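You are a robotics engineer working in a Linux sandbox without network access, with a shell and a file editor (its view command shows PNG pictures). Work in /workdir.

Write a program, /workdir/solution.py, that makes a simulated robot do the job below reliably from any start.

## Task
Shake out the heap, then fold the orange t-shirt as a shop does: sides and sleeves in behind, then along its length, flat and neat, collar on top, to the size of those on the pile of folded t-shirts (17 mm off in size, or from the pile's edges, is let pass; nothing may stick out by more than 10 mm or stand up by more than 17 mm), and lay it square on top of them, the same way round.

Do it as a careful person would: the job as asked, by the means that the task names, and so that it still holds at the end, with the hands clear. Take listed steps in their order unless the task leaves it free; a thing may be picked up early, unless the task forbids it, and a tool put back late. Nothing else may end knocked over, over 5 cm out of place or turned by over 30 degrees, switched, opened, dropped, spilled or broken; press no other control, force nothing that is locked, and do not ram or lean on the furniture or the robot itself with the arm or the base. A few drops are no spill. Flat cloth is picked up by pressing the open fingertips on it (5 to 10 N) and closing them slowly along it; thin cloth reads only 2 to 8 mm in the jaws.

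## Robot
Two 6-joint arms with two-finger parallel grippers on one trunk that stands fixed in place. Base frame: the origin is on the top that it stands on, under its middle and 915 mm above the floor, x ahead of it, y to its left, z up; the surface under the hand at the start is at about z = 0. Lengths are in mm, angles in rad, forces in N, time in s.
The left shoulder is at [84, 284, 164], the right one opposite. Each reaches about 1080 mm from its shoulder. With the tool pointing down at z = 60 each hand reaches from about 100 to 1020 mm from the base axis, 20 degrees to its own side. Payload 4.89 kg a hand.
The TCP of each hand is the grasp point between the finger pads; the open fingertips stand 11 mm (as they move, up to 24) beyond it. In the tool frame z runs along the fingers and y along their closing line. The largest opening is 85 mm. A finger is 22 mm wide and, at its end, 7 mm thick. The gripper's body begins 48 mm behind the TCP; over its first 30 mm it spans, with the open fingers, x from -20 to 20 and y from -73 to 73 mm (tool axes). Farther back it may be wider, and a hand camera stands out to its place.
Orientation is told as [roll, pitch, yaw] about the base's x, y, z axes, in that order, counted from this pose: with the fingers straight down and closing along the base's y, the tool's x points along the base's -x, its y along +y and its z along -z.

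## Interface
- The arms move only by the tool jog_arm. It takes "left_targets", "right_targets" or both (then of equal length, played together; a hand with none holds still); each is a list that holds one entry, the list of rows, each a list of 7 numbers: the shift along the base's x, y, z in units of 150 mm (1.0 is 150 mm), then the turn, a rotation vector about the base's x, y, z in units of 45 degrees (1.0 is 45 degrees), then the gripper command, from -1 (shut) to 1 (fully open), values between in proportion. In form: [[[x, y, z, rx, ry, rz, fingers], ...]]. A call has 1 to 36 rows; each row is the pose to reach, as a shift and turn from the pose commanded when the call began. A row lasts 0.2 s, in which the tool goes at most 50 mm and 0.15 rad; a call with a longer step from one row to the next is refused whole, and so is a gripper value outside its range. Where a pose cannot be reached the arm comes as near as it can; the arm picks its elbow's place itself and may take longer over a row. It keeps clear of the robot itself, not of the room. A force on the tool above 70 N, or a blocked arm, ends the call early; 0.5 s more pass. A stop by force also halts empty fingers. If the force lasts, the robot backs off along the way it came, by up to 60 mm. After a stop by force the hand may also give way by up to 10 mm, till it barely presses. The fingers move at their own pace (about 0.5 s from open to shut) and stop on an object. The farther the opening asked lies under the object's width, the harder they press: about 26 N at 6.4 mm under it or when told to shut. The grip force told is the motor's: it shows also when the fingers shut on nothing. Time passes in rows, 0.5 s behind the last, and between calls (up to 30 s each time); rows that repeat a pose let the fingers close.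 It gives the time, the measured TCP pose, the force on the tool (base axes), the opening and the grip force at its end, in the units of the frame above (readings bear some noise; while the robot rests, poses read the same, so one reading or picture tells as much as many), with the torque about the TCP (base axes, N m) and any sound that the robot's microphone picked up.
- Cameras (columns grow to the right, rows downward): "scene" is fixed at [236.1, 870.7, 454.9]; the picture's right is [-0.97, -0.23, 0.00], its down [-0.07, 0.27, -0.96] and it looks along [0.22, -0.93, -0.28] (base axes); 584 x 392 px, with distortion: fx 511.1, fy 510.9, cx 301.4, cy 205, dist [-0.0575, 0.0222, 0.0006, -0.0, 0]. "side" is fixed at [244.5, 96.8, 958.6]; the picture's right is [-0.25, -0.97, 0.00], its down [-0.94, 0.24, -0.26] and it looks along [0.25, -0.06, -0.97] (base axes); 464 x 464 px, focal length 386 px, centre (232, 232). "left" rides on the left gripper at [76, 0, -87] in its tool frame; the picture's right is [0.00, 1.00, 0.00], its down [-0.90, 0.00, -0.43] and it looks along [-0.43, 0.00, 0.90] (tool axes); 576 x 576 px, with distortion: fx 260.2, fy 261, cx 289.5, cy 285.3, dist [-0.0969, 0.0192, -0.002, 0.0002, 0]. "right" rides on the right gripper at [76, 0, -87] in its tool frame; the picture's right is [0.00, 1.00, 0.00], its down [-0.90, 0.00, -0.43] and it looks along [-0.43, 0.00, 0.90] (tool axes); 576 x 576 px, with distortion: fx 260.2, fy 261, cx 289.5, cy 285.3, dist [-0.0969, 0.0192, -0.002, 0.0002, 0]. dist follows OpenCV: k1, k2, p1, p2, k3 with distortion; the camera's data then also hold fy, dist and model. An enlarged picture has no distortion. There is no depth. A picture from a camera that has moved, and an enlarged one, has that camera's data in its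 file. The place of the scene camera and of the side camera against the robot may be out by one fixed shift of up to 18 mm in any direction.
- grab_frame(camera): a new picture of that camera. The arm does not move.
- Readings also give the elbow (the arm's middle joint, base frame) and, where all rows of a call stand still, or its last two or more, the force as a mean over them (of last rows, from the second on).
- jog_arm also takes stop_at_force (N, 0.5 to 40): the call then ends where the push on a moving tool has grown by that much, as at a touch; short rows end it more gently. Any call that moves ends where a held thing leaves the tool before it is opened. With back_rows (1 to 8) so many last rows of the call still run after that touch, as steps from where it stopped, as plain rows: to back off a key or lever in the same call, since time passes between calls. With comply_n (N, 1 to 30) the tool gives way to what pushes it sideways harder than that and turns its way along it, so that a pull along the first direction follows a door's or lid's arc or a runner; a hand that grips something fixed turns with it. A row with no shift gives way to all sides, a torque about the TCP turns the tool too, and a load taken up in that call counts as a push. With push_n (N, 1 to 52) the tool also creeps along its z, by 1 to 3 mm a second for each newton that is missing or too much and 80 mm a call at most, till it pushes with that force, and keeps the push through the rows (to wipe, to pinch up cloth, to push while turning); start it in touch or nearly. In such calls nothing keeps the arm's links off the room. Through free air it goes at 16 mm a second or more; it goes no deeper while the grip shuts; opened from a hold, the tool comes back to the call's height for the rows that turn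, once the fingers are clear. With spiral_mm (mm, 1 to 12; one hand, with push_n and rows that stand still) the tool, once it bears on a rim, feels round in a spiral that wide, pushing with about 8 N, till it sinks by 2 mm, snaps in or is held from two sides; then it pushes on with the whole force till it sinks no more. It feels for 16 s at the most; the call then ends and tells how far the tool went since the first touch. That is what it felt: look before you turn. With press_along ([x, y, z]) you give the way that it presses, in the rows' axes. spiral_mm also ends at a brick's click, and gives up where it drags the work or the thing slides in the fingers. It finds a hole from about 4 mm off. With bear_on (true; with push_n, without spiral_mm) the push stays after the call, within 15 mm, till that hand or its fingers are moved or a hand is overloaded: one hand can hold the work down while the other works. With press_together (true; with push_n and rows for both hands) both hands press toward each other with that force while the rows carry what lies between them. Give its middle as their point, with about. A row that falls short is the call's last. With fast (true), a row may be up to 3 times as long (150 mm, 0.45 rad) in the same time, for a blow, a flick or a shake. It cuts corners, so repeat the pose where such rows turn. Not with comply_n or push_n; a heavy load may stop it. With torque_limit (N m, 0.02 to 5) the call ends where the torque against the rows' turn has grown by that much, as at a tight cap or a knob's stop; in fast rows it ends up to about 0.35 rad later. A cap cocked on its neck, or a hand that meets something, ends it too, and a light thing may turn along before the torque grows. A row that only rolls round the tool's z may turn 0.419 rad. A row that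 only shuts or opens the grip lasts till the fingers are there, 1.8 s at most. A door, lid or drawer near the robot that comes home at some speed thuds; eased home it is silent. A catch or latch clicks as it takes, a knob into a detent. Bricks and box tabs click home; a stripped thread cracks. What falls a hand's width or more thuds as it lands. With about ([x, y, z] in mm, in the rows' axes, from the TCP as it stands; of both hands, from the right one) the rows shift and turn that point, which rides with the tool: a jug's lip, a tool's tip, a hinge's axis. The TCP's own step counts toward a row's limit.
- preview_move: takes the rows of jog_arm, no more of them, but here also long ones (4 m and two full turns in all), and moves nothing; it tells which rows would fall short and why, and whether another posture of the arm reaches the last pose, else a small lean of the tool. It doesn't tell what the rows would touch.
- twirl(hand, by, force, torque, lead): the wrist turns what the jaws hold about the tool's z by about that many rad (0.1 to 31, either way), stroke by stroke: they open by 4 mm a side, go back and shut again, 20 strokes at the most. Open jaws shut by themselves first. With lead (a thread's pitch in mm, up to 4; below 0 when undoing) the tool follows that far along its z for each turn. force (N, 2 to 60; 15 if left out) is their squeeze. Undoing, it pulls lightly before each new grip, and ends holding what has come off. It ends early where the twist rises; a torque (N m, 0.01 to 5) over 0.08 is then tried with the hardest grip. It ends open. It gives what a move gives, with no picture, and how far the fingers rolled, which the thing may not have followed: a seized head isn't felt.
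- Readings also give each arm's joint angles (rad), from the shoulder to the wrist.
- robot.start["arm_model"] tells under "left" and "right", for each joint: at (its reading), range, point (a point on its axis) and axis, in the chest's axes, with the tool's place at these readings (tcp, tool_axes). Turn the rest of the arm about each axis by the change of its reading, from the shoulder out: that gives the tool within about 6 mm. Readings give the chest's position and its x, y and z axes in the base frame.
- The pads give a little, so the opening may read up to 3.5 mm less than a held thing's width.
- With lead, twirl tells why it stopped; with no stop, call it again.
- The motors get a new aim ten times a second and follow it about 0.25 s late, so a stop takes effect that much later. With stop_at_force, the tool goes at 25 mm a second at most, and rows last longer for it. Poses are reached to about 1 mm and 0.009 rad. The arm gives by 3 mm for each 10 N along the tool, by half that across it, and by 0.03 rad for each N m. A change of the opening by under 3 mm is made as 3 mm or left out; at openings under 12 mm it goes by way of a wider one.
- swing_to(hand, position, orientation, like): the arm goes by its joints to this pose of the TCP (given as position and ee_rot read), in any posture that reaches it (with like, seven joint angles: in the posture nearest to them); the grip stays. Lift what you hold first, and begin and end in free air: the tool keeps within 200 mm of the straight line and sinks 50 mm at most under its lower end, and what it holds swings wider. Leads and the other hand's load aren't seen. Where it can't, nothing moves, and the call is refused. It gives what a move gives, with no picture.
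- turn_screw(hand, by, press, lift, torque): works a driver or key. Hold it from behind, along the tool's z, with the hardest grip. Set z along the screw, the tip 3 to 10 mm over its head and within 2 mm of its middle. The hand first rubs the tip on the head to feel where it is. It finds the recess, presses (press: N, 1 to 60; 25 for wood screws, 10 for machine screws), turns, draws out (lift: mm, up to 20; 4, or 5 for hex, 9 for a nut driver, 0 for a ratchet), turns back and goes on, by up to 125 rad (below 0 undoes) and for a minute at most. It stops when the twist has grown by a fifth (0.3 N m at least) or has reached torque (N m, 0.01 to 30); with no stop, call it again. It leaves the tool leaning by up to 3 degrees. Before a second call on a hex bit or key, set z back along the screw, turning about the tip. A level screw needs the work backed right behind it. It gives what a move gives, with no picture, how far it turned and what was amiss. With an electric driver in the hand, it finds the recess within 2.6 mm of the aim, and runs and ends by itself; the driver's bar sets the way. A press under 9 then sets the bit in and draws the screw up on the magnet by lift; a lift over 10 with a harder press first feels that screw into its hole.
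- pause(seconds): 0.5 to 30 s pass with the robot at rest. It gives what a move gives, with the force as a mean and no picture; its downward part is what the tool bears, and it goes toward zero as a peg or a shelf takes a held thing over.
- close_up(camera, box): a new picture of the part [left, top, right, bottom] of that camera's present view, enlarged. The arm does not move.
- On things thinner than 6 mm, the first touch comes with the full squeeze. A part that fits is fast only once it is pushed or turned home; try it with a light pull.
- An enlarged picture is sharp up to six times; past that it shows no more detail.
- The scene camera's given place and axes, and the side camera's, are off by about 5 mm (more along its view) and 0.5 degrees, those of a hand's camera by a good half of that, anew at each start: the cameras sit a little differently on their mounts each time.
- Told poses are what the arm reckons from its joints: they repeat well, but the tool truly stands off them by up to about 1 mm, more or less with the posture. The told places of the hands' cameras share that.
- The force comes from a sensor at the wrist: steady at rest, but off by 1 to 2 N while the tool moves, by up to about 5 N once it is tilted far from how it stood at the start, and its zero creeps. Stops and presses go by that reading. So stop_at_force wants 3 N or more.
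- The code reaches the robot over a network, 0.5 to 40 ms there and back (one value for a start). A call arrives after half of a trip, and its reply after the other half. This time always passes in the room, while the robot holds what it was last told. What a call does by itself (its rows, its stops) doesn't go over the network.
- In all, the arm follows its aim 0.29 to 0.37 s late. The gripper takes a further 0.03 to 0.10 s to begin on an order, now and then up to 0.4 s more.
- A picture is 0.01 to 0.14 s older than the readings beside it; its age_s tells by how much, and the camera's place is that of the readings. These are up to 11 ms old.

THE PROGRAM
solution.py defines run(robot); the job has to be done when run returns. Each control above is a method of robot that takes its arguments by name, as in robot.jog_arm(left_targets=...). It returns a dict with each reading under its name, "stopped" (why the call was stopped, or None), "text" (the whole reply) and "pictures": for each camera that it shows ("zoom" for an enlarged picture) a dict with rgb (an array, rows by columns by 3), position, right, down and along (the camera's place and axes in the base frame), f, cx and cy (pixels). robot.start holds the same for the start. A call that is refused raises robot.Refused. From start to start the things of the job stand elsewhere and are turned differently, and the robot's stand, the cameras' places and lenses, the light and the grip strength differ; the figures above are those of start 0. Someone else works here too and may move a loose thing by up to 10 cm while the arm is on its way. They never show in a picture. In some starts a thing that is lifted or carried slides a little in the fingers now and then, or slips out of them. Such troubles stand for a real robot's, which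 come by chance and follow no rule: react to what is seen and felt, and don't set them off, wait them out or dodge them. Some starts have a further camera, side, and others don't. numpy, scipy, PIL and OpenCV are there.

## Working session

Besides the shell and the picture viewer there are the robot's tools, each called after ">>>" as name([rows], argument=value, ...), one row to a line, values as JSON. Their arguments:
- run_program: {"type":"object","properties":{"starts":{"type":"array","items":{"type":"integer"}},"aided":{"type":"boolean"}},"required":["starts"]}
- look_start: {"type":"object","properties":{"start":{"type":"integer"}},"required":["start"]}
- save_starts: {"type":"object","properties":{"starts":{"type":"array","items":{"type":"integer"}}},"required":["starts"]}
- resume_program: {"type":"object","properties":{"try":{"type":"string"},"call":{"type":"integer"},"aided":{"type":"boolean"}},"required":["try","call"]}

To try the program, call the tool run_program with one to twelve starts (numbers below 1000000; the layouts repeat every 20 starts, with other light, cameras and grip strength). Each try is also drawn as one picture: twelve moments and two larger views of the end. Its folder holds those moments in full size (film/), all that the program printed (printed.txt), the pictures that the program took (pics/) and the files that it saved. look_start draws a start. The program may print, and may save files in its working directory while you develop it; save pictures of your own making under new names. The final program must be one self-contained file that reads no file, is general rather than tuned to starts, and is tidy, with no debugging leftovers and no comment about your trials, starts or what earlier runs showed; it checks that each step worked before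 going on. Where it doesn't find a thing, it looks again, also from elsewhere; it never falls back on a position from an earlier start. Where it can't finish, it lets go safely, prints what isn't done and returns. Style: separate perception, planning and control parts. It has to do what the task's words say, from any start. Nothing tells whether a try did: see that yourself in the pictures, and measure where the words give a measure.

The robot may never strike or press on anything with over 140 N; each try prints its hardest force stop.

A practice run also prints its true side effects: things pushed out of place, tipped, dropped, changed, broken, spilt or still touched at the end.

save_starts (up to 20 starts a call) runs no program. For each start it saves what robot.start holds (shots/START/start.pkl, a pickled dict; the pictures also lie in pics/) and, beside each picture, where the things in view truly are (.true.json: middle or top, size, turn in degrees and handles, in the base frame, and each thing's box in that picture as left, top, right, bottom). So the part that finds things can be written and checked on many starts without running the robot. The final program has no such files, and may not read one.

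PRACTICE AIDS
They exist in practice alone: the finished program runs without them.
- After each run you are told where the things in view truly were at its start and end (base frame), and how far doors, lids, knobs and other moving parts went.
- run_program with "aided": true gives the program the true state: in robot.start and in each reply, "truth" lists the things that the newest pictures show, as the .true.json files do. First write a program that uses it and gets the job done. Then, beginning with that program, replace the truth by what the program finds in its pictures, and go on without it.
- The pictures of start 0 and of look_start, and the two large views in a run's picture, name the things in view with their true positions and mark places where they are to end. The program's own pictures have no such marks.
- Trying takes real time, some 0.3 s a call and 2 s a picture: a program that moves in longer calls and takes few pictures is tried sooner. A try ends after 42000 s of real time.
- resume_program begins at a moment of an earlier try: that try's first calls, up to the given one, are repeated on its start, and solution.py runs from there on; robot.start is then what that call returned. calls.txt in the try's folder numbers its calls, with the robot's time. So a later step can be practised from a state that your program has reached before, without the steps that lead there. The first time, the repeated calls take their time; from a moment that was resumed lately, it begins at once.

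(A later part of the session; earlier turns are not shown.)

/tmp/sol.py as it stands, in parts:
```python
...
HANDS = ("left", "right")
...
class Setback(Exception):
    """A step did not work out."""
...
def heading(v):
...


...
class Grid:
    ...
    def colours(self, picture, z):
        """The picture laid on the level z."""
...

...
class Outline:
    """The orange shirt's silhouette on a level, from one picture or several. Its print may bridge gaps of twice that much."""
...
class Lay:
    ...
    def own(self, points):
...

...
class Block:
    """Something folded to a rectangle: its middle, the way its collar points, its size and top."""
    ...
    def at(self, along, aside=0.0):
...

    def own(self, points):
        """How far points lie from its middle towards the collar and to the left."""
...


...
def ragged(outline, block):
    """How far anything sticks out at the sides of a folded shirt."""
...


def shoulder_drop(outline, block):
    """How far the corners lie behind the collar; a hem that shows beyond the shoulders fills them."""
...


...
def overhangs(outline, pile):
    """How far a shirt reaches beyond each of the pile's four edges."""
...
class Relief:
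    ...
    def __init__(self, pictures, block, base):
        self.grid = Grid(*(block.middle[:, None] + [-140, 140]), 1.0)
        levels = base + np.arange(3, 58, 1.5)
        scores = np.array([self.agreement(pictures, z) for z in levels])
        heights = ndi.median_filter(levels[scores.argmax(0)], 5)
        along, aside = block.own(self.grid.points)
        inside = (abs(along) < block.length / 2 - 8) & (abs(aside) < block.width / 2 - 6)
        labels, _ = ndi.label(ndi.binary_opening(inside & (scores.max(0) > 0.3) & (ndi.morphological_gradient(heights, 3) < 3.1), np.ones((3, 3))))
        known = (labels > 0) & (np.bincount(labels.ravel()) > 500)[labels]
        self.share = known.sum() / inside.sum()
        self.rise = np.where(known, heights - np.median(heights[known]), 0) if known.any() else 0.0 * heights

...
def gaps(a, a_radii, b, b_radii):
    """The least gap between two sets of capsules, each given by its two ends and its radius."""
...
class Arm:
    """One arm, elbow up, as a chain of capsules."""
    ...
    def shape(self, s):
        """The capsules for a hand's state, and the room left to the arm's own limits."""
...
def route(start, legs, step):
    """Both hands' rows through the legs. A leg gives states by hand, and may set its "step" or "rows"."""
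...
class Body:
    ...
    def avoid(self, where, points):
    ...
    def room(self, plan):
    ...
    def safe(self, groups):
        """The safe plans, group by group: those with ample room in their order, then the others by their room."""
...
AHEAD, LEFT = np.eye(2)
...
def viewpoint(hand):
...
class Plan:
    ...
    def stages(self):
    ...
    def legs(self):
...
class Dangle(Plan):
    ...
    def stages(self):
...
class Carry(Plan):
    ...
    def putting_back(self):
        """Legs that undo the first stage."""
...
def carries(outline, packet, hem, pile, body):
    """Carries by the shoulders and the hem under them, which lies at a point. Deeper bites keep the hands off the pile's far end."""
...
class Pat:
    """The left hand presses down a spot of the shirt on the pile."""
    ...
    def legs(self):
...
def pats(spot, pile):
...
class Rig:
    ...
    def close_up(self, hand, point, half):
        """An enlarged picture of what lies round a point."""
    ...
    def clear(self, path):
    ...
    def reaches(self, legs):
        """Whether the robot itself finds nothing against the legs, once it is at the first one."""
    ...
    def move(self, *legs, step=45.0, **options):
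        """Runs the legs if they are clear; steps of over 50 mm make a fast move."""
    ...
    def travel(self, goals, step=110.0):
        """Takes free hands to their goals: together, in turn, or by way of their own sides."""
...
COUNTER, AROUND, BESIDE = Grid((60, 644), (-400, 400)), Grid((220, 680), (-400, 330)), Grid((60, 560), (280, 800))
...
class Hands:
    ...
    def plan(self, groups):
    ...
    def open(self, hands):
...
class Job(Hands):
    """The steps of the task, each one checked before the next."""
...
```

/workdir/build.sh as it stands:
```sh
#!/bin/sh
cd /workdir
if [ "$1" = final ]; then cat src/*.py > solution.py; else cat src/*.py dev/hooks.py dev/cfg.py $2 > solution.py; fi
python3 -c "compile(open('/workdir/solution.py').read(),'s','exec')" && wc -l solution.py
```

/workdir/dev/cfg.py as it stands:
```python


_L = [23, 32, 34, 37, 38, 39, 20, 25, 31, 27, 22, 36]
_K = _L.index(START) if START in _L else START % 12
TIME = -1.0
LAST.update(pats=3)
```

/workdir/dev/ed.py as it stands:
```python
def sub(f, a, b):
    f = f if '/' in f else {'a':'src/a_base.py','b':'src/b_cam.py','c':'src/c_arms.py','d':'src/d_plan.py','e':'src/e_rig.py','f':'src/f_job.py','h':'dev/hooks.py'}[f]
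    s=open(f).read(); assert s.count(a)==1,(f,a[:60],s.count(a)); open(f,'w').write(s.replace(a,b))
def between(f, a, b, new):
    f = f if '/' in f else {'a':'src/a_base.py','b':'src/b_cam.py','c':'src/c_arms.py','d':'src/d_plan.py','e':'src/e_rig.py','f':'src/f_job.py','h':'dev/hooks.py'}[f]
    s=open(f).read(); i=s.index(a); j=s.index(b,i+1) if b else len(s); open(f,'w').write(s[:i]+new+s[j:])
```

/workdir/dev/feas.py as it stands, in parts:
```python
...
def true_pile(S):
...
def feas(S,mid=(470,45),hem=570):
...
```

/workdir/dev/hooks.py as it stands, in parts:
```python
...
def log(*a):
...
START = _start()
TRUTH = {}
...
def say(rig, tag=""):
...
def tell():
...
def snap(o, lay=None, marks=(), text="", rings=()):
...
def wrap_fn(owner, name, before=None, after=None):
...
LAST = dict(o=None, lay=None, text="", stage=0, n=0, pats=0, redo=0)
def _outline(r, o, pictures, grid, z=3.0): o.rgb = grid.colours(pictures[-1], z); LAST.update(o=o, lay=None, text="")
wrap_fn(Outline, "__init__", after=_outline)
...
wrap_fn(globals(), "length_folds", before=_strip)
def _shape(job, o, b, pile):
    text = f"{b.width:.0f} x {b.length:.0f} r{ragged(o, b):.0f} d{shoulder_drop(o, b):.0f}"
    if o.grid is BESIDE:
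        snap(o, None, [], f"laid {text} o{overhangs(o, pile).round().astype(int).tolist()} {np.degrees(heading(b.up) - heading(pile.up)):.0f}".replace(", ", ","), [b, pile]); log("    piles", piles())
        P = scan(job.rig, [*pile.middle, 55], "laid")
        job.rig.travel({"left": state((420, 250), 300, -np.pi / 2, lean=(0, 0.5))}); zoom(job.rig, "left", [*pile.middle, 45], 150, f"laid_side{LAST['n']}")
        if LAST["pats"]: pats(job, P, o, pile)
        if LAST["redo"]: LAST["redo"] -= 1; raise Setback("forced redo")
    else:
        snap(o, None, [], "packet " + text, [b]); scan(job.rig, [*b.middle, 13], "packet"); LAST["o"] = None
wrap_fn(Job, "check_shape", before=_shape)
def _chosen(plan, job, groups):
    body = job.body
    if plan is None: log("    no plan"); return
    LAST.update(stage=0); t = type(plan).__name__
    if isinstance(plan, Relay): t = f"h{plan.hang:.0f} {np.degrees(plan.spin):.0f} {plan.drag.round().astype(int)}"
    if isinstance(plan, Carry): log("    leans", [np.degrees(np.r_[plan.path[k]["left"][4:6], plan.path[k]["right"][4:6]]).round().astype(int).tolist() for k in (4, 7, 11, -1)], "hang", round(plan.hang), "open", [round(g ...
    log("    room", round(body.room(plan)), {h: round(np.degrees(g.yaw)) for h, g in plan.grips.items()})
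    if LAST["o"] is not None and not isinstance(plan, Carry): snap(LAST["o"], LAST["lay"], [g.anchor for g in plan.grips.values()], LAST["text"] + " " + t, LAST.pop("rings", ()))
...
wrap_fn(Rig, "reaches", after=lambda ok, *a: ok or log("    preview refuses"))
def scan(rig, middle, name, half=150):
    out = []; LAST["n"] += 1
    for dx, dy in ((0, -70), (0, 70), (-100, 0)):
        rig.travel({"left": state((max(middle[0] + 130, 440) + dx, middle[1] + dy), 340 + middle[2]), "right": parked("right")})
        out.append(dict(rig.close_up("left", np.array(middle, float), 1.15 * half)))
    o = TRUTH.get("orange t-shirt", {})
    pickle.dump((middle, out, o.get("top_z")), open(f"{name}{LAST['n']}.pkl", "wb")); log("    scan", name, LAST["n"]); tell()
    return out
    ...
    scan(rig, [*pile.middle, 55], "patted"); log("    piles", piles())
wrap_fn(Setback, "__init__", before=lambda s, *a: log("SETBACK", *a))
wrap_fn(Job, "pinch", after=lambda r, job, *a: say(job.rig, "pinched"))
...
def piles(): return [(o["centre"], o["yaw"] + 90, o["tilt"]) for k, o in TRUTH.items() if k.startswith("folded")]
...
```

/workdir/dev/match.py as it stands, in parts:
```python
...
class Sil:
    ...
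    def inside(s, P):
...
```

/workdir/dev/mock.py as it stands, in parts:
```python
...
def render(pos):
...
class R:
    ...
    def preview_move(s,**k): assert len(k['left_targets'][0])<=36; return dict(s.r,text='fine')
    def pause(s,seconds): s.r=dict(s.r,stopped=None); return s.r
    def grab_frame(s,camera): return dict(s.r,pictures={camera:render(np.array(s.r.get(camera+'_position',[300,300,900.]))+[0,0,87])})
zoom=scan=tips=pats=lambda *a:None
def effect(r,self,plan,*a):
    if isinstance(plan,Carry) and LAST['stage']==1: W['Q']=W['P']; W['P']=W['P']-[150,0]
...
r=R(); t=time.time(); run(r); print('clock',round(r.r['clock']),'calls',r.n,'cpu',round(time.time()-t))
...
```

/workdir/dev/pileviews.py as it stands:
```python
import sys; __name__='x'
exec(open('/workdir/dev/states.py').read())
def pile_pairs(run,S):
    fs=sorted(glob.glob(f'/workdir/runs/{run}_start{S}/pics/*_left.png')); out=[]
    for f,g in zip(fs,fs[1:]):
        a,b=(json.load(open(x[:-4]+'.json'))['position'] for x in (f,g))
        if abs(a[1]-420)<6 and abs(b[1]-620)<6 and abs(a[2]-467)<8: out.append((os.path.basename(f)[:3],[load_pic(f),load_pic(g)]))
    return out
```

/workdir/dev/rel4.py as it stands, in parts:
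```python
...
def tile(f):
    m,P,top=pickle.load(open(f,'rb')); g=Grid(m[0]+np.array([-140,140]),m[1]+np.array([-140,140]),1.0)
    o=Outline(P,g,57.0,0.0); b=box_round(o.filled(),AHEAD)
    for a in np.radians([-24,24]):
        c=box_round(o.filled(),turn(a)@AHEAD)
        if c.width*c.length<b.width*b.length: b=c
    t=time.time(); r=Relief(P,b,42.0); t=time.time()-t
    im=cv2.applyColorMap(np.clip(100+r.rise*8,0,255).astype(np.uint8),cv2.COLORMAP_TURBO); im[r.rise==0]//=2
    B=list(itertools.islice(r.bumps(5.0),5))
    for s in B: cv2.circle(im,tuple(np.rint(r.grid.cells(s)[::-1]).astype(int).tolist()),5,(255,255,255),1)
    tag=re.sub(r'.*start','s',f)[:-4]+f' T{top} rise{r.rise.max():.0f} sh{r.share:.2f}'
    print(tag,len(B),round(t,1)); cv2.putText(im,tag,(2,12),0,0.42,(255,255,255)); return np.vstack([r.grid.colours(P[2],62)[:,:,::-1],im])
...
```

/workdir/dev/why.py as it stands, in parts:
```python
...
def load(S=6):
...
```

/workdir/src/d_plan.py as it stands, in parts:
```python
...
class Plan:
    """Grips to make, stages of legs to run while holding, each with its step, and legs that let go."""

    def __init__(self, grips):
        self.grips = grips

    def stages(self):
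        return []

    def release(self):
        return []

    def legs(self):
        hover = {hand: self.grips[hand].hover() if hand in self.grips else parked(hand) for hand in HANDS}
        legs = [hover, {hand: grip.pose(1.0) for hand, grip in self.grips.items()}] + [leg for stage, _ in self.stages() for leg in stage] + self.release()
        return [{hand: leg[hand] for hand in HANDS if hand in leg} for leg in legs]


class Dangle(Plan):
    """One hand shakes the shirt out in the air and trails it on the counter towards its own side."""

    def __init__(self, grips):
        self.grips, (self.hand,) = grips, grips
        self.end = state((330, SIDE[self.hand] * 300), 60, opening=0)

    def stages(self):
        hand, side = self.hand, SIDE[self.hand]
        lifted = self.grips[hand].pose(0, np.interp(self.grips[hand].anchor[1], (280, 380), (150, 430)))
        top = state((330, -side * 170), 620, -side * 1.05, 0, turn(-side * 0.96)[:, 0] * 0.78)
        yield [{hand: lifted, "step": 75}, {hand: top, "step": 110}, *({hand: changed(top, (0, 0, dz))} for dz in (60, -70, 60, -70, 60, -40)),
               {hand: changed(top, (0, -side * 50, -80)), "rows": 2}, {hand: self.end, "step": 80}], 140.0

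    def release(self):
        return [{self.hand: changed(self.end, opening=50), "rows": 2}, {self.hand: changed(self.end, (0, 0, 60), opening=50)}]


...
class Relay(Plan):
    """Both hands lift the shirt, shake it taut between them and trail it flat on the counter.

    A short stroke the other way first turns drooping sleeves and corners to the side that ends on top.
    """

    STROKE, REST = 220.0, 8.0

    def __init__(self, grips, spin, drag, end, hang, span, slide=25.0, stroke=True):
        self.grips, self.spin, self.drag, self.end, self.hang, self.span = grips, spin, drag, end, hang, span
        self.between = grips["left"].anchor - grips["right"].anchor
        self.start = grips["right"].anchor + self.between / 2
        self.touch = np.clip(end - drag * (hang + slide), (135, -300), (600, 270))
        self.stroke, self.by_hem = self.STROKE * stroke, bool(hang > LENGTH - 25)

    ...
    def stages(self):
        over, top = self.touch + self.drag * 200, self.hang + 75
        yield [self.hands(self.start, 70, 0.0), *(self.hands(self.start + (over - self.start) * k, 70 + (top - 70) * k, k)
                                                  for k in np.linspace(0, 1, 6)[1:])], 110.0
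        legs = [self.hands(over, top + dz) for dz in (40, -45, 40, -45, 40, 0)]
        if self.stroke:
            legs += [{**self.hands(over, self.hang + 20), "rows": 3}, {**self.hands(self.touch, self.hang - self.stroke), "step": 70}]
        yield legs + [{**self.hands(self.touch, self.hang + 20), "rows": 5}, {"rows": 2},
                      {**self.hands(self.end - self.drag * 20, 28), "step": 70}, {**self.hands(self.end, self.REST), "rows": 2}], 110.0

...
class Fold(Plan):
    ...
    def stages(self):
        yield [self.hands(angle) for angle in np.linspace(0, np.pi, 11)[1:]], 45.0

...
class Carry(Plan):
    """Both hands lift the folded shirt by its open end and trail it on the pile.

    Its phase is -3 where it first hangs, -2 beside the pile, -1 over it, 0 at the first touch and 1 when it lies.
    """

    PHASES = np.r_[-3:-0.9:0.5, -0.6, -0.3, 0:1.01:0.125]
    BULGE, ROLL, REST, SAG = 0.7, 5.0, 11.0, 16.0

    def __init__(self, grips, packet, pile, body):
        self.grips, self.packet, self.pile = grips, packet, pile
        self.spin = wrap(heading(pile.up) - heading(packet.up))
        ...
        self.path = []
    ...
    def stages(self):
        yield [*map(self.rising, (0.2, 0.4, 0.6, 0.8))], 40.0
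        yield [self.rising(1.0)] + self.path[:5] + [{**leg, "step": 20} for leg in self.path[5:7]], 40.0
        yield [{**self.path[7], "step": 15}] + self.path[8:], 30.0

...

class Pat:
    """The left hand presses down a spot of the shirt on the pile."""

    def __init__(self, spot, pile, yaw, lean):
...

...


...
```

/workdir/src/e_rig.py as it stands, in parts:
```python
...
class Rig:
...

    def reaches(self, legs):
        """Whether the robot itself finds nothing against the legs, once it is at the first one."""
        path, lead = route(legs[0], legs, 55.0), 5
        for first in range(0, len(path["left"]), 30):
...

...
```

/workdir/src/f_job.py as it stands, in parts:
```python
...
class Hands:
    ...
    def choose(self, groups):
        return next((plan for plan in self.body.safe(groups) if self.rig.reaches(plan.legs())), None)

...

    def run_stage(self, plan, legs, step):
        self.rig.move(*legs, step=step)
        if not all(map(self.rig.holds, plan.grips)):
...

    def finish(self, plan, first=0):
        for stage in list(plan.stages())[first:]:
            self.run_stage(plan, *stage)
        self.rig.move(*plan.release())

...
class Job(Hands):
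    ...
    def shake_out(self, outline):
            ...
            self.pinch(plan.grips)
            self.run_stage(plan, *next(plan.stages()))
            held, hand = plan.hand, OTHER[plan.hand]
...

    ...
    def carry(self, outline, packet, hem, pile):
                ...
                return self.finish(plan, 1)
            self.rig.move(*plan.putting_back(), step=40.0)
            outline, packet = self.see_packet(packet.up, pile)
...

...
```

View /tmp/m.png

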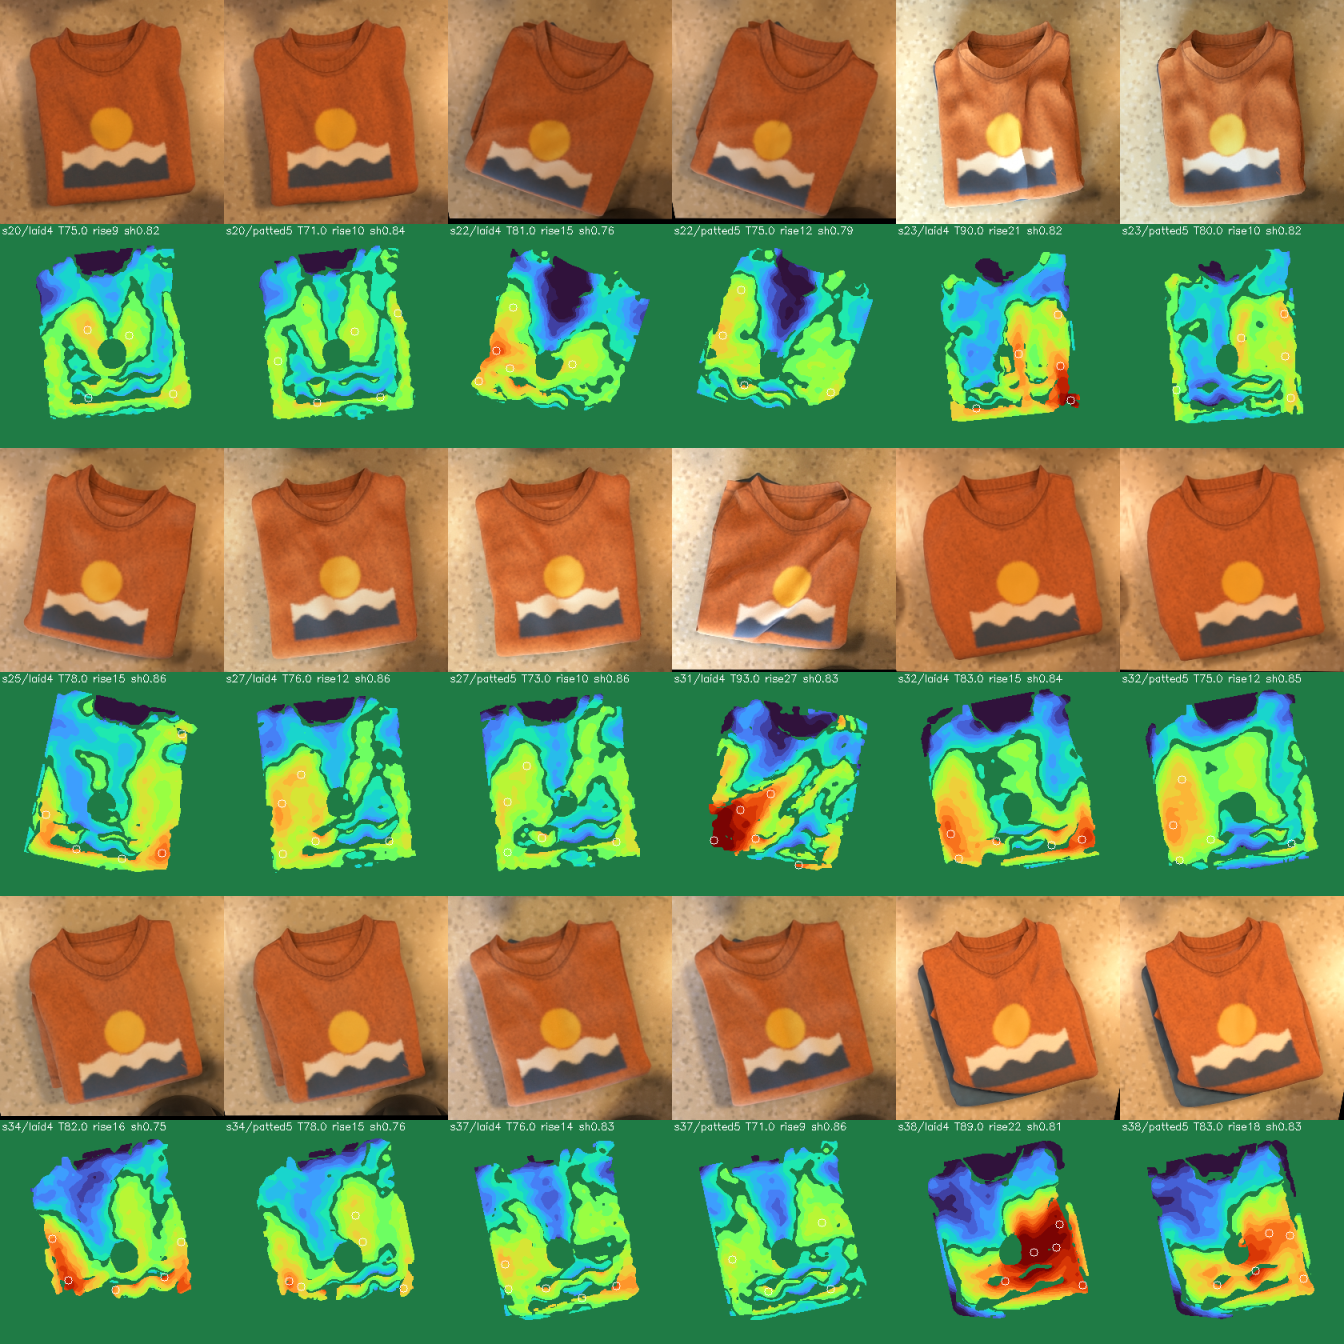

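```bash
cd /workdir && python3 - <<'E'
exec(open('/workdir/dev/ed.py').read())
sub('b',"        self.share = known.sum() / inside.sum()\n","")
sub('h',"def _outline(r, o, pictures, grid, z=3.0):","def _outline(r, o, pictures, grid, z=3.0, bridge=0):")
between('h',"def _shape(job","wrap_fn(Job, \"check_shape\"",'''def _shape(job, o, b, pile, off=0):
    text = f"{b.width:.0f} x {b.length:.0f} r{ragged(o, b):.0f} d{shoulder_drop(o, b):.0f}"
    if o.grid is BESIDE:
        snap(o, None, [], f"laid {text} o{overhangs(o, pile).round().astype(int).tolist()} {np.degrees(heading(b.up) - heading(pile.up)):.0f}".replace(", ", ","), [b, pile]); log("    piles", piles()); say(job.rig, "laid")
        LAST["o"] = None
        if LAST["redo"]: LAST["redo"] -= 1; raise Setback("forced redo")
    else:
        snap(o, None, [], "packet " + text, [b]); LAST["o"] = None
''')
sub('h',"""    LAST.update(stage=0); t = type(plan).__name__
""","""    LAST.update(stage=0); t = type(plan).__name__
    if isinstance(plan, Pat): return
""")
between('h',"def scan(rig","wrap_fn(Setback",'''def _relief(r, rel, pictures, block, base):
    LAST["n"] += 1; im = cv2.applyColorMap(np.clip(100 + rel.rise * 8, 0, 255).astype(np.uint8), cv2.COLORMAP_TURBO); im[rel.rise == 0] //= 2
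    cv2.putText(im, f"s{START} rise {rel.rise.max():.0f} T{TRUTH.get('orange t-shirt', {}).get('top_z')}", (2, 12), 0, 0.42, (255, 255, 255))
    cv2.imwrite(f"relief{LAST['n']:02d}.png", np.vstack([rel.grid.colours(pictures[2], base + 20)[:, :, ::-1], im])); log("    relief", LAST["n"], "rise", rel.rise.max()); tell()
wrap_fn(Relief, "__init__", after=_relief)
wrap_fn(Hands, "pat", after=lambda r, job, plan: log("    pat", plan.down["left"].round(1).tolist(), job.rig.reply["clock"]))
''')
sub('dev/mock.py',"zoom=scan=tips=pats=lambda *a:None\n","")
sub('dev/mock.py',"    def pause(s,seconds)","    def close_up(s,camera,box): return dict(s.r,pictures={'zoom':render(np.array(s.r[camera+'_position'])+[0,0,87])})\n    def pause(s,seconds)")
open('dev/cfg.py','w').write('\n\n')
E
sed -i 's/ sh{r.share:.2f}//' dev/rel4.py; ./build.sh && python3 dev/mock.py 20 | tail -32
```

```text
1558 solution.py
pile [302. 514.] 3.0 193 236 32.0 []
    room 57 {'right': 48}
  v1 s20 v1  Dangle
    room 16 {'left': -142, 'right': 0}
  v2 s20 v2  h320 -2 [-1  0]
    room 28 {'left': 54, 'right': 54}
  v3 s20 v3 m840 b189 f0 h380 -60 [0 1]
    room 53 {'left': -6, 'right': -6}
  v4 s20 v4 m1656 b3 f1 h416 -84 [1 0]
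    sides [158, 160, 162, 164, 200, 179] [157, 160, 163, 163, 200, 182]
    room 17 {'left': 0, 'right': 0}
  v5 s20 v5 m1656 b3 f0 side 1 91 Fold
    sides [85, 85, 89, 89, 91, 93] [158, 158, 162, 164, 200, 181]
    room 36 {'left': 0, 'right': 0}
  v6 s20 v6  side -1 91 Fold
    widths [169, 171, 177, 179, 183, 187]
    room 20 {'left': -90, 'right': 90}
  v7 s20 v7 strip 178 x 436 r6 Fold
  v8 s20 v8 packet 182 x 238 r4 d14
pile [302. 514.] 3.0 193 236 32.0 []
    leans [[-29, -2, -12, 17], [-46, 3, -41, 15], [-23, -1, -18, 11], [0, 0, -1, 11]] hang 164 open [73, 74] (0.14, 0.22)
    room 23 {'left': -91, 'right': 89}
    clear 1
    clear 2
  v9 s20 v9 laid 183 x 238 r3 d13 o[3,1,1,-3] 2
    piles []
    relief 3 rise 0.0
  v10 s20 v10 laid 183 x 238 r3 d13 o[3,1,1,-3] 2
    piles []
END
clock 133 calls 74 cpu 12
```

```bash
cd /workdir && cat src/*.py > /tmp/sol.py && cat > dev/patfeas.py <<'E'
exec(open('/workdir/dev/feas.py').read())
out={}
for S in range(20):
    body=load(S); body.avoid('x',T); pile=true_pile(S); rows=[]
    for al in (100,50,0,-50,-105):
        r=''
        for asd in (88,45,0,-45,-88):
            p=next(body.safe(pats(pile.at(al,asd),pile)),None)
            r+='X' if p is None else str(round(np.linalg.norm(p.down['left'][4:6])*10))
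        rows.append(r)
    print(S,pile.middle,round(np.degrees(heading(pile.up))),' '.join(rows),flush=True)
    out[S]=(pile.middle,pile.up)
pickle.dump((out,T),open('/workdir/dev/piles.pkl','wb'))
E
python3 dev/patfeas.py
```

```text
0 [299. 514.] 5 02200 00000 00000 00222 02444
1 [306. 584.] 23 00026 00002 00000 00000 00222
2 [273. 518.] -19 20000 00000 00022 00244 0026X
3 [285. 518.] 6 00200 00000 00000 00222 02444
4 [284. 533.] -13 02000 00000 00022 00024 00246
5 [300. 500.] -10 24000 00000 00000 00222 02446
6 [270. 503.] 1 00000 00000 00220 02422 24666
7 [305. 506.] 4 02400 00000 00000 00222 02444
8 [360. 621.] -4 0046X 00022 00000 00000 00000
9 [291. 510.] -6 02200 00000 00000 00222 02446
10 [304. 499.] 4 02200 00000 00000 00222 02444
11 [283. 502.] -10 22000 00000 00000 00224 02466
12 [303. 535.] 7 00220 00000 00000 00020 02444
13 [296. 527.] -16 24200 00000 00000 00022 00246
14 [259. 518.] 8 00000 00000 00222 02444 24666
15 [305. 526.] -2 02200 00000 00000 00022 00244
16 [275. 532.] 23 00022 00000 00000 02222 24444
17 [284. 527.] 11 00020 00000 00000 00222 22444
18 [285. 510.] 13 00000 00000 00000 02222 24444
19 [294. 524.] -25 44000 00000 00022 00024 00246
```

```bash
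cd /workdir && cat > dev/e21.py <<'E'

class Box:
    def __init__(s,b): s.b=b
    def depth(s,P):
        al,asd=s.b.own(np.asarray(P,float)); return np.minimum(s.b.length/2-16-al,s.b.width/2-abs(asd))
    rim=Outline.rim
def run(robot):
    job=Job(robot); job.rig.travel({h: viewpoint(h) for h in HANDS})
    piles_,T=pickle.load(open('/workdir/dev/piles.pkl','rb')); job.body.avoid('x',T)
    pv=robot.preview_move; texts=[]
    class P:
        Refused=robot.Refused
        def preview_move(s,**k):
            try: r=pv(**k)
            except robot.Refused as e: texts.append('REFUSED '+str(e)); raise
            texts.append(' '.join(l for l in r['text'].splitlines() if 'short' in l)); return r
    job.rig.robot=P()
    for S,(m,up) in piles_.items():
        pile=Block(m,up,189,229,42); packet=Block(np.array([470,45.]),AHEAD,188,222)
        for k,p in enumerate(job.body.safe(carries(Box(packet),packet,np.array([570,45.]),pile,job.body))):
            texts.clear(); t=time.time(); ok=job.rig.reaches(p.legs()); L=p.legs()
            log(S,k,ok,'room',round(job.body.room(p)),'open',round(p.grips['left'].opening),[round(np.degrees(g.yaw)) for g in p.grips.values()],'rows',len(route(L[0],L,55.)['left']),round(time.time()-t,1),[t[:260] for t in texts if t])
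            if ok: break
        else: log(S,'NO PLAN')
        res=''
        for al,asd in ((100,88),(100,0),(100,-88),(-105,88),(-105,0),(-105,-88),(-50,-88)):
            res+=''.join('.' if job.rig.reaches(p.legs()) else 'x' for p in itertools.islice(job.body.safe(pats(pile.at(al,asd),pile)),1)) or 'X'
        log('   pats',res)
E
./build.sh dev dev/e21.py
```

```text
1586 solution.py
```

>>> run_program(starts=[6], aided=true)

```text
start 6: the program ran to its end; ended at 201 s after 186 calls; force stops 0; side effects: none; picture: runs/021_start6/film.png
truly, at the start (base frame, mm): orange t-shirt middle [332.0, 80.0, 35.0], its own corners (two of the hem, then the upper outer ends) [[288.0, 87.0, 1.0], [338.0, 107.0, 2.0], [448.0, 89.0, 1.0], [292.0, 22.0, 1.0]], the middle of its top edge [362.0, 79.0, 56.0], 18% lying open; ramekin middle [559.0, -247.0, 23.0], turned -75.0 degrees; sealed box of foil sheets middle [765.0, -100.0, 45.0], turned -76.0 degrees; salad spinner crank middle [580.0, 375.0, 69.0], turned to -0.0 degrees (shut 0.0, open 360.0); salad spinner lid middle [578.0, 530.0, 148.0], turned to -0.0 degrees (shut 0.0, open 100.0); salad spinner basket middle [580.0, 530.0, 63.0], turned to 0.0 degrees (shut 0.0, open 90.0); salad spinner middle [580.0, 522.0, 70.0], turned -90.0 degrees; nutcracker lever middle [838.0, 363.0, 245.0], turned to 85.0 degrees (shut 0.0, open 85.0); walnut middle [677.0, 279.0, 14.0], turned -73.0 degrees; folded blue t-shirt middle [270.0, 503.0, 31.0], turned -89.0 degrees; walnut middle [687.0, 206.0, 14.0], turned -50.0 degrees; walnut middle [658.0, 144.0, 14.0], turned -5.0 degrees; folded green t-shirt middle [272.0, 498.0, 10.0], turned -91.0 degrees
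truly, at the end (base frame, mm): orange t-shirt middle [332.0, 80.0, 35.0], its own corners (two of the hem, then the upper outer ends) [[288.0, 87.0, 1.0], [338.0, 107.0, 2.0], [448.0, 89.0, 1.0], [292.0, 22.0, 1.0]], the middle of its top edge [362.0, 79.0, 56.0], 18% lying open
truly, parts that move: salad spinner crank turns from 0 (shut) to 360 (open) degrees: -0 at the start, -0 to -0 on the way, -0 at the end; salad spinner lid turns from 0 (shut) to 100 (open) degrees: -0 at the start, -0 to -0 on the way, -0 at the end; salad spinner basket turns from 0 (shut) to 90 (open) degrees: 0 at the start, 0 to 0 on the way, 0 at the end; nutcracker lever turns from 0 (shut) to 85 (open) degrees: 85 at the start, 85 to 85 on the way, 85 at the end
```

```bash
cd /workdir && cut -c1-330 runs/021_start6/log.txt | paste - - | head -60
```

```text
0 0 True room 26 open 42 [-90, 90] rows 38 6.3 []	   pats .......
1 0 True room 20 open 42 [-90, 90] rows 40 16.5 []	   pats .......
2 0 True room 18 open 42 [-90, 90] rows 37 13.7 []	    preview refuses
   pats .....Xx	3 0 True room 22 open 42 [-90, 90] rows 38 10.2 []
    preview refuses	    preview refuses
   pats ...x.x.	4 0 True room 18 open 42 [-90, 90] rows 38 12.6 []
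    preview refuses	   pats .....x.
5 0 True room 23 open 42 [-90, 90] rows 38 18.2 []	   pats .......
6 0 True room 18 open 42 [-90, 90] rows 37 14.0 []	    preview refuses
    preview refuses	   pats .....xx
7 0 True room 23 open 42 [-90, 90] rows 38 13.6 []	   pats .......
8 0 True room 12 open 54 [-90, 90] rows 37 28.9 []	   pats ..X....
9 0 True room 25 open 42 [-90, 90] rows 38 4.7 []	   pats .......
10 0 True room 25 open 42 [-90, 90] rows 38 6.1 []	    preview refuses
   pats ...x...	11 0 True room 23 open 42 [-90, 90] rows 37 13.5 []
    preview refuses	   pats .....x.
12 0 True room 25 open 42 [-90, 90] rows 38 5.7 []	   pats .......
13 0 True room 22 open 42 [-90, 90] rows 37 13.6 []	    preview refuses
   pats ......x	14 0 True room 17 open 42 [-90, 90] rows 38 16.1 []
    preview refuses	    preview refuses
   pats ....xx.	15 0 True room 26 open 42 [-90, 90] rows 37 4.5 []
    preview refuses	   pats .....x.
    preview refuses	16 0 False room 22 open 42 [-90, 90] rows 38 15.3 ['left hand would fall short: row 32 (row 32: the arm would meet the other arm; short by 14.0 mm and 0.157 rad; another posture of the arm reaches the last pose)']
    preview refuses	16 1 False room 17 open 42 [-90, -90] rows 39 0.8 ['left hand would fall short: row 33 (row 33: the arm would meet the other arm; short by 14.0 mm and 0.157 rad; another posture of the arm reaches the last pose)']
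    preview refuses	16 2 False room 17 open 42 [90, 90] rows 39 0.6 ['left hand would fall short: row 33 (row 33: the arm would meet the other arm; short by 14.0 mm and 0.157 rad; another posture of the arm reaches the last pose)']
    preview refuses	16 3 False room 22 open 54 [-90, 90] rows 36 13.2 ['left hand would fall short: row 30, 31 (row 30: the arm would meet the other arm; short by 5.0 mm and 0.07 rad; another posture of the arm reaches the last pose)']
    preview refuses	16 4 False room 17 open 54 [-90, -90] rows 36 0.8 ['left hand would fall short: row 30, 31 (row 30: the arm would meet the other arm; short by 5.0 mm and 0.07 rad; another posture of the arm reaches the last pose)']
    preview refuses	16 5 False room 17 open 54 [90, 90] rows 37 0.6 ['left hand would fall short: row 31, 32 (row 31: the arm would meet the other arm; short by 5.0 mm and 0.07 rad; another posture of the arm reaches the last pose)']
    preview refuses	16 6 False room 22 open 68 [-90, 90] rows 35 12.9 ['left hand would fall short: row 29, 30 (row 29: the arm would meet the other arm; short by 4.0 mm and 0.087 rad; another posture of the arm reaches the last pose)']
    preview refuses	16 7 False room 17 open 68 [-90, -90] rows 35 0.8 ['left hand would fall short: row 29, 30 (row 29: the arm would meet the other arm; short by 4.0 mm and 0.087 rad; another posture of the arm reaches the last pose)']
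    preview refuses	16 8 False room 17 open 68 [90, 90] rows 35 0.9 ['left hand would fall short: row 29, 30, 31 (row 29: the arm would meet the other arm; short by 17.0 mm and 0.332 rad; another posture of the arm reaches the last pose) right hand would fall short: row 28 (row 28: the arm would meet the other arm; short by 3.0 ']
16 NO PLAN	    preview refuses
   pats ....x..	17 0 True room 24 open 42 [-90, 90] rows 38 5.2 []
    preview refuses	   pats .....x.
18 0 True room 23 open 42 [-90, 90] rows 38 15.9 []	    preview refuses
   pats ....x..	19 0 True room 17 open 42 [90, 90] rows 39 13.6 []
    preview refuses	   pats .....x.
```

```bash
cd /workdir && cat > /tmp/q.py <<'E'
exec(open('/workdir/dev/feas.py').read())
def pairs(body,a,b):
    P={'left':body.arms['left'].shape(a)[0],'right':body.arms['right'].shape(b)[0]}
    return np.array([[gaps(P['left'][a:a+1],Arm.RADII[a:a+1],P['right'][b:b+1],Arm.RADII[b:b+1]) for b in range(11)] for a in range(11)])
def low(G,n=4): return [(tuple(map(int,np.unravel_index(k,G.shape))),round(G.ravel()[k])) for k in np.argsort(G.ravel())[:n]]
for S in (16,18,1):
    body,pile,p=feas(S); L=p.legs(); R=route(L[0],L,55.)
    print(S)
    for i in range(22,len(R['left'])-2):
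        print(i+5,np.r_[R['left'][i][:3],np.degrees(R['left'][i][3:6])].round().astype(int).tolist(),np.degrees(R['right'][i][3:6]).round().astype(int).tolist(),low(pairs(body,R['left'][i],R['right'][i]),3),'lagR',low(pairs(body,R['left'][i],R['right'][i-1]),2),'lagL',low(pairs(body,R['left'][i-1],R['right'][i]),1))
E
python3 /tmp/q.py
```

```text
16
27 [271, 572, 264, -70, -18, -8] [110, -9, 15] [((2, 8), 94), ((6, 7), 97), ((6, 6), 99)] lagR [((2, 8), 87), ((1, 10), 104)] lagL [((6, 7), 67)]
28 [262, 615, 263, -67, -21, -9] [113, -9, 21] [((2, 6), 74), ((2, 5), 81), ((2, 8), 90)] lagR [((2, 8), 77), ((2, 6), 81)] lagL [((6, 7), 82)]
29 [226, 599, 261, -67, -32, -13] [113, -20, 17] [((2, 8), 63), ((2, 6), 77), ((2, 5), 85)] lagR [((2, 6), 70), ((2, 5), 78)] lagL [((2, 8), 66)]
30 [199, 583, 259, -67, -41, -5] [113, -25, 14] [((2, 8), 61), ((1, 10), 76), ((2, 10), 77)] lagR [((6, 7), 76), ((5, 7), 81)] lagL [((2, 8), 41)]
31 [170, 568, 235, -67, -49, -2] [113, -35, 10] [((1, 10), 46), ((2, 8), 47), ((2, 10), 51)] lagR [((6, 7), 50), ((5, 7), 54)] lagL [((2, 8), 41)]
32 [191, 582, 230, -67, -34, -8] [113, -30, 12] [((1, 10), 45), ((2, 8), 47), ((2, 10), 53)] lagR [((1, 10), 31), ((2, 8), 33)] lagL [((1, 10), 62)]
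33 [215, 594, 219, -67, -26, -11] [113, -25, 14] [((2, 8), 51), ((1, 10), 55), ((1, 8), 62)] lagR [((2, 8), 38), ((1, 10), 40)] lagL [((2, 8), 60)]
34 [237, 604, 203, -67, -21, -9] [113, -20, 17] [((2, 8), 63), ((1, 8), 63), ((1, 10), 73)] lagR [((2, 8), 51), ((1, 10), 56)] lagL [((1, 8), 62)]
35 [261, 614, 182, -67, -21, -9] [113, -14, 19] [((1, 8), 68), ((2, 8), 74), ((2, 6), 80)] lagR [((2, 8), 64), ((1, 8), 67)] lagL [((1, 8), 63)]
36 [278, 621, 159, -67, -16, -7] [113, -7, 16] [((2, 6), 64), ((2, 5), 71), ((1, 8), 72)] lagR [((1, 8), 68), ((2, 8), 73)] lagL [((2, 6), 66)]
37 [292, 627, 134, -67, -11, -4] [113, -1, 18] [((2, 6), 52), ((2, 5), 58), ((1, 8), 74)] lagR [((2, 6), 62), ((2, 5), 69)] lagL [((2, 6), 54)]
38 [303, 632, 106, -67, -5, -2] [113, -1, 18] [((2, 6), 58), ((2, 5), 64), ((1, 8), 85)] lagR [((2, 6), 49), ((2, 5), 55)] lagL [((2, 6), 61)]
39 [309, 634, 77, -67, 0, 0] [113, 4, 20] [((2, 6), 42), ((2, 5), 45), ((1, 6), 64)] lagR [((2, 6), 55), ((2, 5), 60)] lagL [((2, 6), 44)]
40 [319, 639, 78, -67, 0, 0] [113, 4, 20] [((2, 6), 50), ((2, 5), 54), ((1, 6), 70)] lagR [((2, 6), 42), ((2, 5), 46)] lagL [((2, 6), 49)]
18
27 [294, 551, 264, -79, -20, -5] [101, -11, 9] [((6, 7), 72), ((6, 6), 72), ((5, 7), 77)] lagR [((6, 7), 90), ((6, 6), 90)] lagL [((6, 7), 46)]
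28 [287, 594, 263, -77, -22, -5] [103, -9, 15] [((6, 7), 88), ((6, 6), 89), ((2, 6), 95)] lagR [((2, 8), 90), ((6, 7), 105)] lagL [((6, 7), 55)]
29 [249, 585, 261, -77, -33, -8] [103, -21, 13] [((2, 8), 74), ((1, 10), 92), ((2, 10), 92)] lagR [((2, 6), 90), ((6, 7), 91)] lagL [((2, 8), 77)]
30 [218, 575, 259, -77, -40, -3] [103, -26, 12] [((2, 8), 63), ((6, 7), 72), ((2, 10), 72)] lagR [((6, 7), 70), ((6, 6), 73)] lagL [((2, 8), 53)]
31 [190, 567, 234, -77, -53, 0] [103, -37, 9] [((2, 8), 45), ((1, 10), 46), ((2, 10), 48)] lagR [((6, 7), 52), ((5, 7), 58)] lagL [((1, 10), 40)]
32 [213, 577, 229, -77, -39, -9] [103, -32, 10] [((2, 8), 46), ((1, 10), 47), ((2, 10), 52)] lagR [((2, 8), 31), ((2, 10), 34)] lagL [((2, 8), 60)]
33 [236, 582, 219, -77, -28, -6] [103, -26, 12] [((1, 10), 58), ((2, 8), 61), ((2, 10), 67)] lagR [((1, 10), 43), ((2, 8), 48)] lagL [((2, 8), 60)]
34 [261, 587, 203, -77, -22, -5] [103, -21, 13] [((1, 8), 71), ((2, 8), 71), ((1, 10), 75)] lagR [((1, 10), 59), ((2, 8), 61)] lagL [((1, 8), 70)]
35 [285, 593, 182, -77, -22, -5] [103, -21, 13] [((1, 8), 85), ((2, 8), 91), ((6, 7), 96)] lagR [((2, 8), 72), ((1, 8), 76)] lagL [((1, 8), 80)]
36 [304, 597, 159, -77, -17, -4] [103, -8, 10] [((6, 7), 64), ((6, 6), 64), ((5, 7), 70)] lagR [((1, 8), 84), ((6, 7), 87)] lagL [((6, 7), 70)]
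37 [319, 601, 134, -77, -11, -3] [103, -8, 10] [((6, 7), 69), ((6, 6), 69), ((5, 7), 73)] lagR [((6, 7), 57), ((6, 6), 62)] lagL [((6, 7), 74)]
38 [329, 603, 106, -77, -6, -1] [103, -3, 11] [((6, 7), 65), ((6, 6), 66), ((5, 7), 70)] lagR [((6, 7), 64), ((5, 7), 68)] lagL [((6, 7), 70)]
39 [336, 605, 77, -77, 0, 0] [103, 3, 12] [((2, 6), 53), ((2, 5), 58), ((6, 7), 60)] lagR [((6, 7), 62), ((5, 7), 66)] lagL [((2, 6), 57)]
40 [347, 607, 78, -77, 0, 0] [103, 3, 12] [((2, 6), 62), ((6, 7), 63), ((6, 6), 64)] lagR [((2, 6), 53), ((2, 5), 58)] lagL [((2, 6), 62)]
1
27 [310, 582, 264, -73, -16, -7] [107, -7, 16] [((6, 7), 102), ((6, 6), 104), ((5, 7), 108)] lagR [((2, 8), 110), ((2, 6), 116)] lagL [((6, 7), 70)]
28 [303, 625, 263, -70, -21, -9] [110, -7, 25] [((2, 6), 92), ((2, 5), 99), ((2, 8), 115)] lagR [((2, 6), 95), ((2, 5), 101)] lagL [((7, 7), 89)]
29 [297, 668, 262, -67, -26, -11] [113, -8, 34] [((2, 6), 76), ((2, 5), 80), ((2, 8), 112)] lagR [((2, 6), 78), ((2, 5), 81)] lagL [((2, 6), 90)]
30 [257, 651, 261, -67, -32, -13] [113, -11, 26] [((2, 6), 50), ((2, 5), 55), ((2, 8), 81)] lagR [((2, 6), 76), ((2, 5), 81)] lagL [((2, 6), 49)]
31 [225, 638, 261, -67, -32, -13] [113, -24, 27] [((2, 8), 66), ((2, 6), 74), ((2, 5), 80)] lagR [((2, 6), 53), ((2, 5), 59)] lagL [((2, 8), 63)]
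32 [193, 624, 239, -67, -32, -13] [113, -27, 20] [((2, 8), 43), ((2, 6), 58), ((1, 10), 61)] lagR [((2, 8), 66), ((2, 6), 73)] lagL [((2, 8), 43)]
33 [221, 636, 231, -67, -32, -13] [113, -22, 22] [((2, 8), 58), ((2, 6), 60), ((2, 5), 66)] lagR [((2, 8), 41), ((2, 6), 56)] lagL [((2, 8), 58)]
34 [246, 646, 219, -67, -26, -11] [113, -16, 24] [((2, 6), 63), ((2, 5), 69), ((2, 8), 75)] lagR [((2, 8), 59), ((2, 6), 60)] lagL [((2, 6), 63)]
35 [268, 656, 203, -67, -21, -9] [113, -11, 26] [((2, 6), 64), ((2, 5), 69), ((1, 8), 88)] lagR [((2, 6), 63), ((2, 5), 68)] lagL [((2, 6), 64)]
36 [289, 665, 183, -67, -16, -7] [113, -6, 29] [((2, 6), 62), ((2, 5), 67), ((1, 8), 94)] lagR [((2, 6), 63), ((2, 5), 68)] lagL [((2, 6), 62)]
37 [307, 672, 160, -67, -11, -4] [113, 2, 26] [((2, 6), 46), ((2, 5), 52), ((1, 8), 102)] lagR [((2, 6), 61), ((2, 5), 66)] lagL [((2, 6), 47)]
38 [322, 676, 134, -67, -8, 3] [113, 7, 28] [((2, 6), 42), ((2, 5), 48), ((1, 6), 77)] lagR [((2, 6), 49), ((2, 5), 55)] lagL [((2, 6), 39)]
39 [324, 679, 120, -67, 3, 1] [113, 11, 39] [((2, 6), 40), ((2, 5), 40), ((1, 6), 45)] lagR [((2, 6), 36), ((2, 5), 40)] lagL [((2, 6), 41)]
40 [325, 683, 105, -67, 13, -1] [113, 16, 50] [((1, 6), 46), ((1, 5), 48), ((2, 6), 50)] lagR [((2, 6), 40), ((2, 5), 41)] lagL [((1, 6), 40)]
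41 [340, 686, 77, -67, 0, 0] [113, 19, 58] [((1, 6), 48), ((1, 7), 52), ((2, 6), 58)] lagR [((1, 6), 39), ((1, 5), 39)] lagL [((1, 7), 49)]
42 [350, 691, 78, -67, 0, 0] [113, 19, 58] [((1, 6), 56), ((1, 7), 61), ((2, 6), 66)] lagR [((1, 6), 48), ((1, 7), 52)] lagL [((1, 6), 55)]
```

```bash
cd /workdir && python3 - <<'E'
exec(open('/workdir/dev/ed.py').read())
sub('d','''    """Grips to make, stages of legs to run while holding, each with its step, and legs that let go."""

''','''    """Grips to make, stages of legs to run while holding, and legs that let go."""

    STEP = 45.0

''')
sub('d',"for stage, _ in self.stages() for leg","for stage in self.stages() for leg")
sub('d','''towards its own side."""

    def __init__(self, grips):
        self.grips, (self.hand,)''','''towards its own side."""

    STEP = 140.0

    def __init__(self, grips):
        self.grips, (self.hand,)''')
sub('d','''{hand: self.end, "step": 80}], 140.0''','''{hand: self.end, "step": 80}]''')
sub('d',"    STROKE, REST = 220.0, 8.0","    STEP, STROKE, REST = 110.0, 220.0, 8.0")
sub('d',"for k in np.linspace(0, 1, 6)[1:])], 110.0","for k in np.linspace(0, 1, 6)[1:])]")
sub('d','''"rows": 2}], 110.0''','''"rows": 2}]''')
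sub('d',"np.linspace(0, np.pi, 11)[1:]], 45.0","np.linspace(0, np.pi, 11)[1:]]")
sub('d',"    BULGE, ROLL, REST, SAG = 0.7, 5.0, 11.0, 16.0","    STEP, BULGE, ROLL, REST, SAG = 40.0, 0.7, 5.0, 11.0, 16.0")
sub('d','''(0.2, 0.4, 0.6, 0.8))], 40.0''','''(0.2, 0.4, 0.6, 0.8))]''')
sub('d','''for leg in self.path[5:7]], 40.0
        yield [{**self.path[7], "step": 15}] + self.path[8:], 30.0''','''for leg in self.path[5:7]]
        yield [{**self.path[7], "step": 15}] + [{**leg, "step": 30} for leg in self.path[8:]]''')
sub('d','''class Pat:
    """The left hand presses down a spot of the shirt on the pile."""
''','''class Pat(Plan):
    """The left hand presses down a spot of the shirt on the pile."""
''')
sub('e','''    def reaches(self, legs):''','''    def reaches(self, legs, step):''')
sub('e',"route(legs[0], legs, 55.0), 5","route(legs[0], legs, step), 5")
sub('f',"self.rig.reaches(plan.legs()))","self.rig.reaches(plan.legs(), plan.STEP))")
sub('f','''    def run_stage(self, plan, legs, step):
        self.rig.move(*legs, step=step)''','''    def run_stage(self, plan, legs):
        self.rig.move(*legs, step=plan.STEP)''')
sub('f',"self.run_stage(plan, *stage)","self.run_stage(plan, stage)")
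s=open('src/f_job.py').read().replace("self.run_stage(plan, *next(plan.stages()))","self.run_stage(plan, next(plan.stages()))").replace("self.rig.move(*plan.putting_back(), step=40.0)","self.rig.move(*plan.putting_back(), step=plan.STEP)"); open('src/f_job.py','w').write(s)
s=open('dev/e21.py').read().replace("job.rig.reaches(p.legs())","job.rig.reaches(p.legs(),p.STEP)").replace("L,55.","L,40.")
s=s[:s.index("        res=''")]
open('dev/e21.py','w').write(s)
E
./build.sh && python3 dev/mock.py 20 | tail -3; ./build.sh dev dev/e21.py
```

```text
1562 solution.py
    piles []
END
clock 133 calls 74 cpu 11
1586 solution.py
```

>>> run_program(starts=[6], aided=true)

```text
start 6: the program ran to its end; ended at 171 s after 58 calls; force stops 0; side effects: none; picture: runs/022_start6/film.png
truly, at the start (base frame, mm): orange t-shirt middle [332.0, 80.0, 35.0], its own corners (two of the hem, then the upper outer ends) [[288.0, 87.0, 1.0], [338.0, 107.0, 2.0], [448.0, 89.0, 1.0], [292.0, 22.0, 1.0]], the middle of its top edge [362.0, 79.0, 56.0], 18% lying open; ramekin middle [559.0, -247.0, 23.0], turned -75.0 degrees; sealed box of foil sheets middle [765.0, -100.0, 45.0], turned -76.0 degrees; salad spinner crank middle [580.0, 375.0, 69.0], turned to -0.0 degrees (shut 0.0, open 360.0); salad spinner lid middle [578.0, 530.0, 148.0], turned to -0.0 degrees (shut 0.0, open 100.0); salad spinner basket middle [580.0, 530.0, 63.0], turned to 0.0 degrees (shut 0.0, open 90.0); salad spinner middle [580.0, 522.0, 70.0], turned -90.0 degrees; nutcracker lever middle [838.0, 363.0, 245.0], turned to 85.0 degrees (shut 0.0, open 85.0); walnut middle [677.0, 279.0, 14.0], turned -73.0 degrees; folded blue t-shirt middle [270.0, 503.0, 31.0], turned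 -89.0 degrees; walnut middle [687.0, 206.0, 14.0], turned -50.0 degrees; walnut middle [658.0, 144.0, 14.0], turned -5.0 degrees; folded green t-shirt middle [272.0, 498.0, 10.0], turned -91.0 degrees
truly, at the end (base frame, mm): orange t-shirt middle [332.0, 80.0, 35.0], its own corners (two of the hem, then the upper outer ends) [[288.0, 87.0, 1.0], [338.0, 107.0, 2.0], [448.0, 89.0, 1.0], [292.0, 22.0, 1.0]], the middle of its top edge [362.0, 79.0, 56.0], 18% lying open
truly, parts that move: salad spinner crank turns from 0 (shut) to 360 (open) degrees: -0 at the start, -0 to -0 on the way, -0 at the end; salad spinner lid turns from 0 (shut) to 100 (open) degrees: -0 at the start, -0 to -0 on the way, -0 at the end; salad spinner basket turns from 0 (shut) to 90 (open) degrees: 0 at the start, 0 to 0 on the way, 0 at the end; nutcracker lever turns from 0 (shut) to 85 (open) degrees: 85 at the start, 85 to 85 on the way, 85 at the end
```

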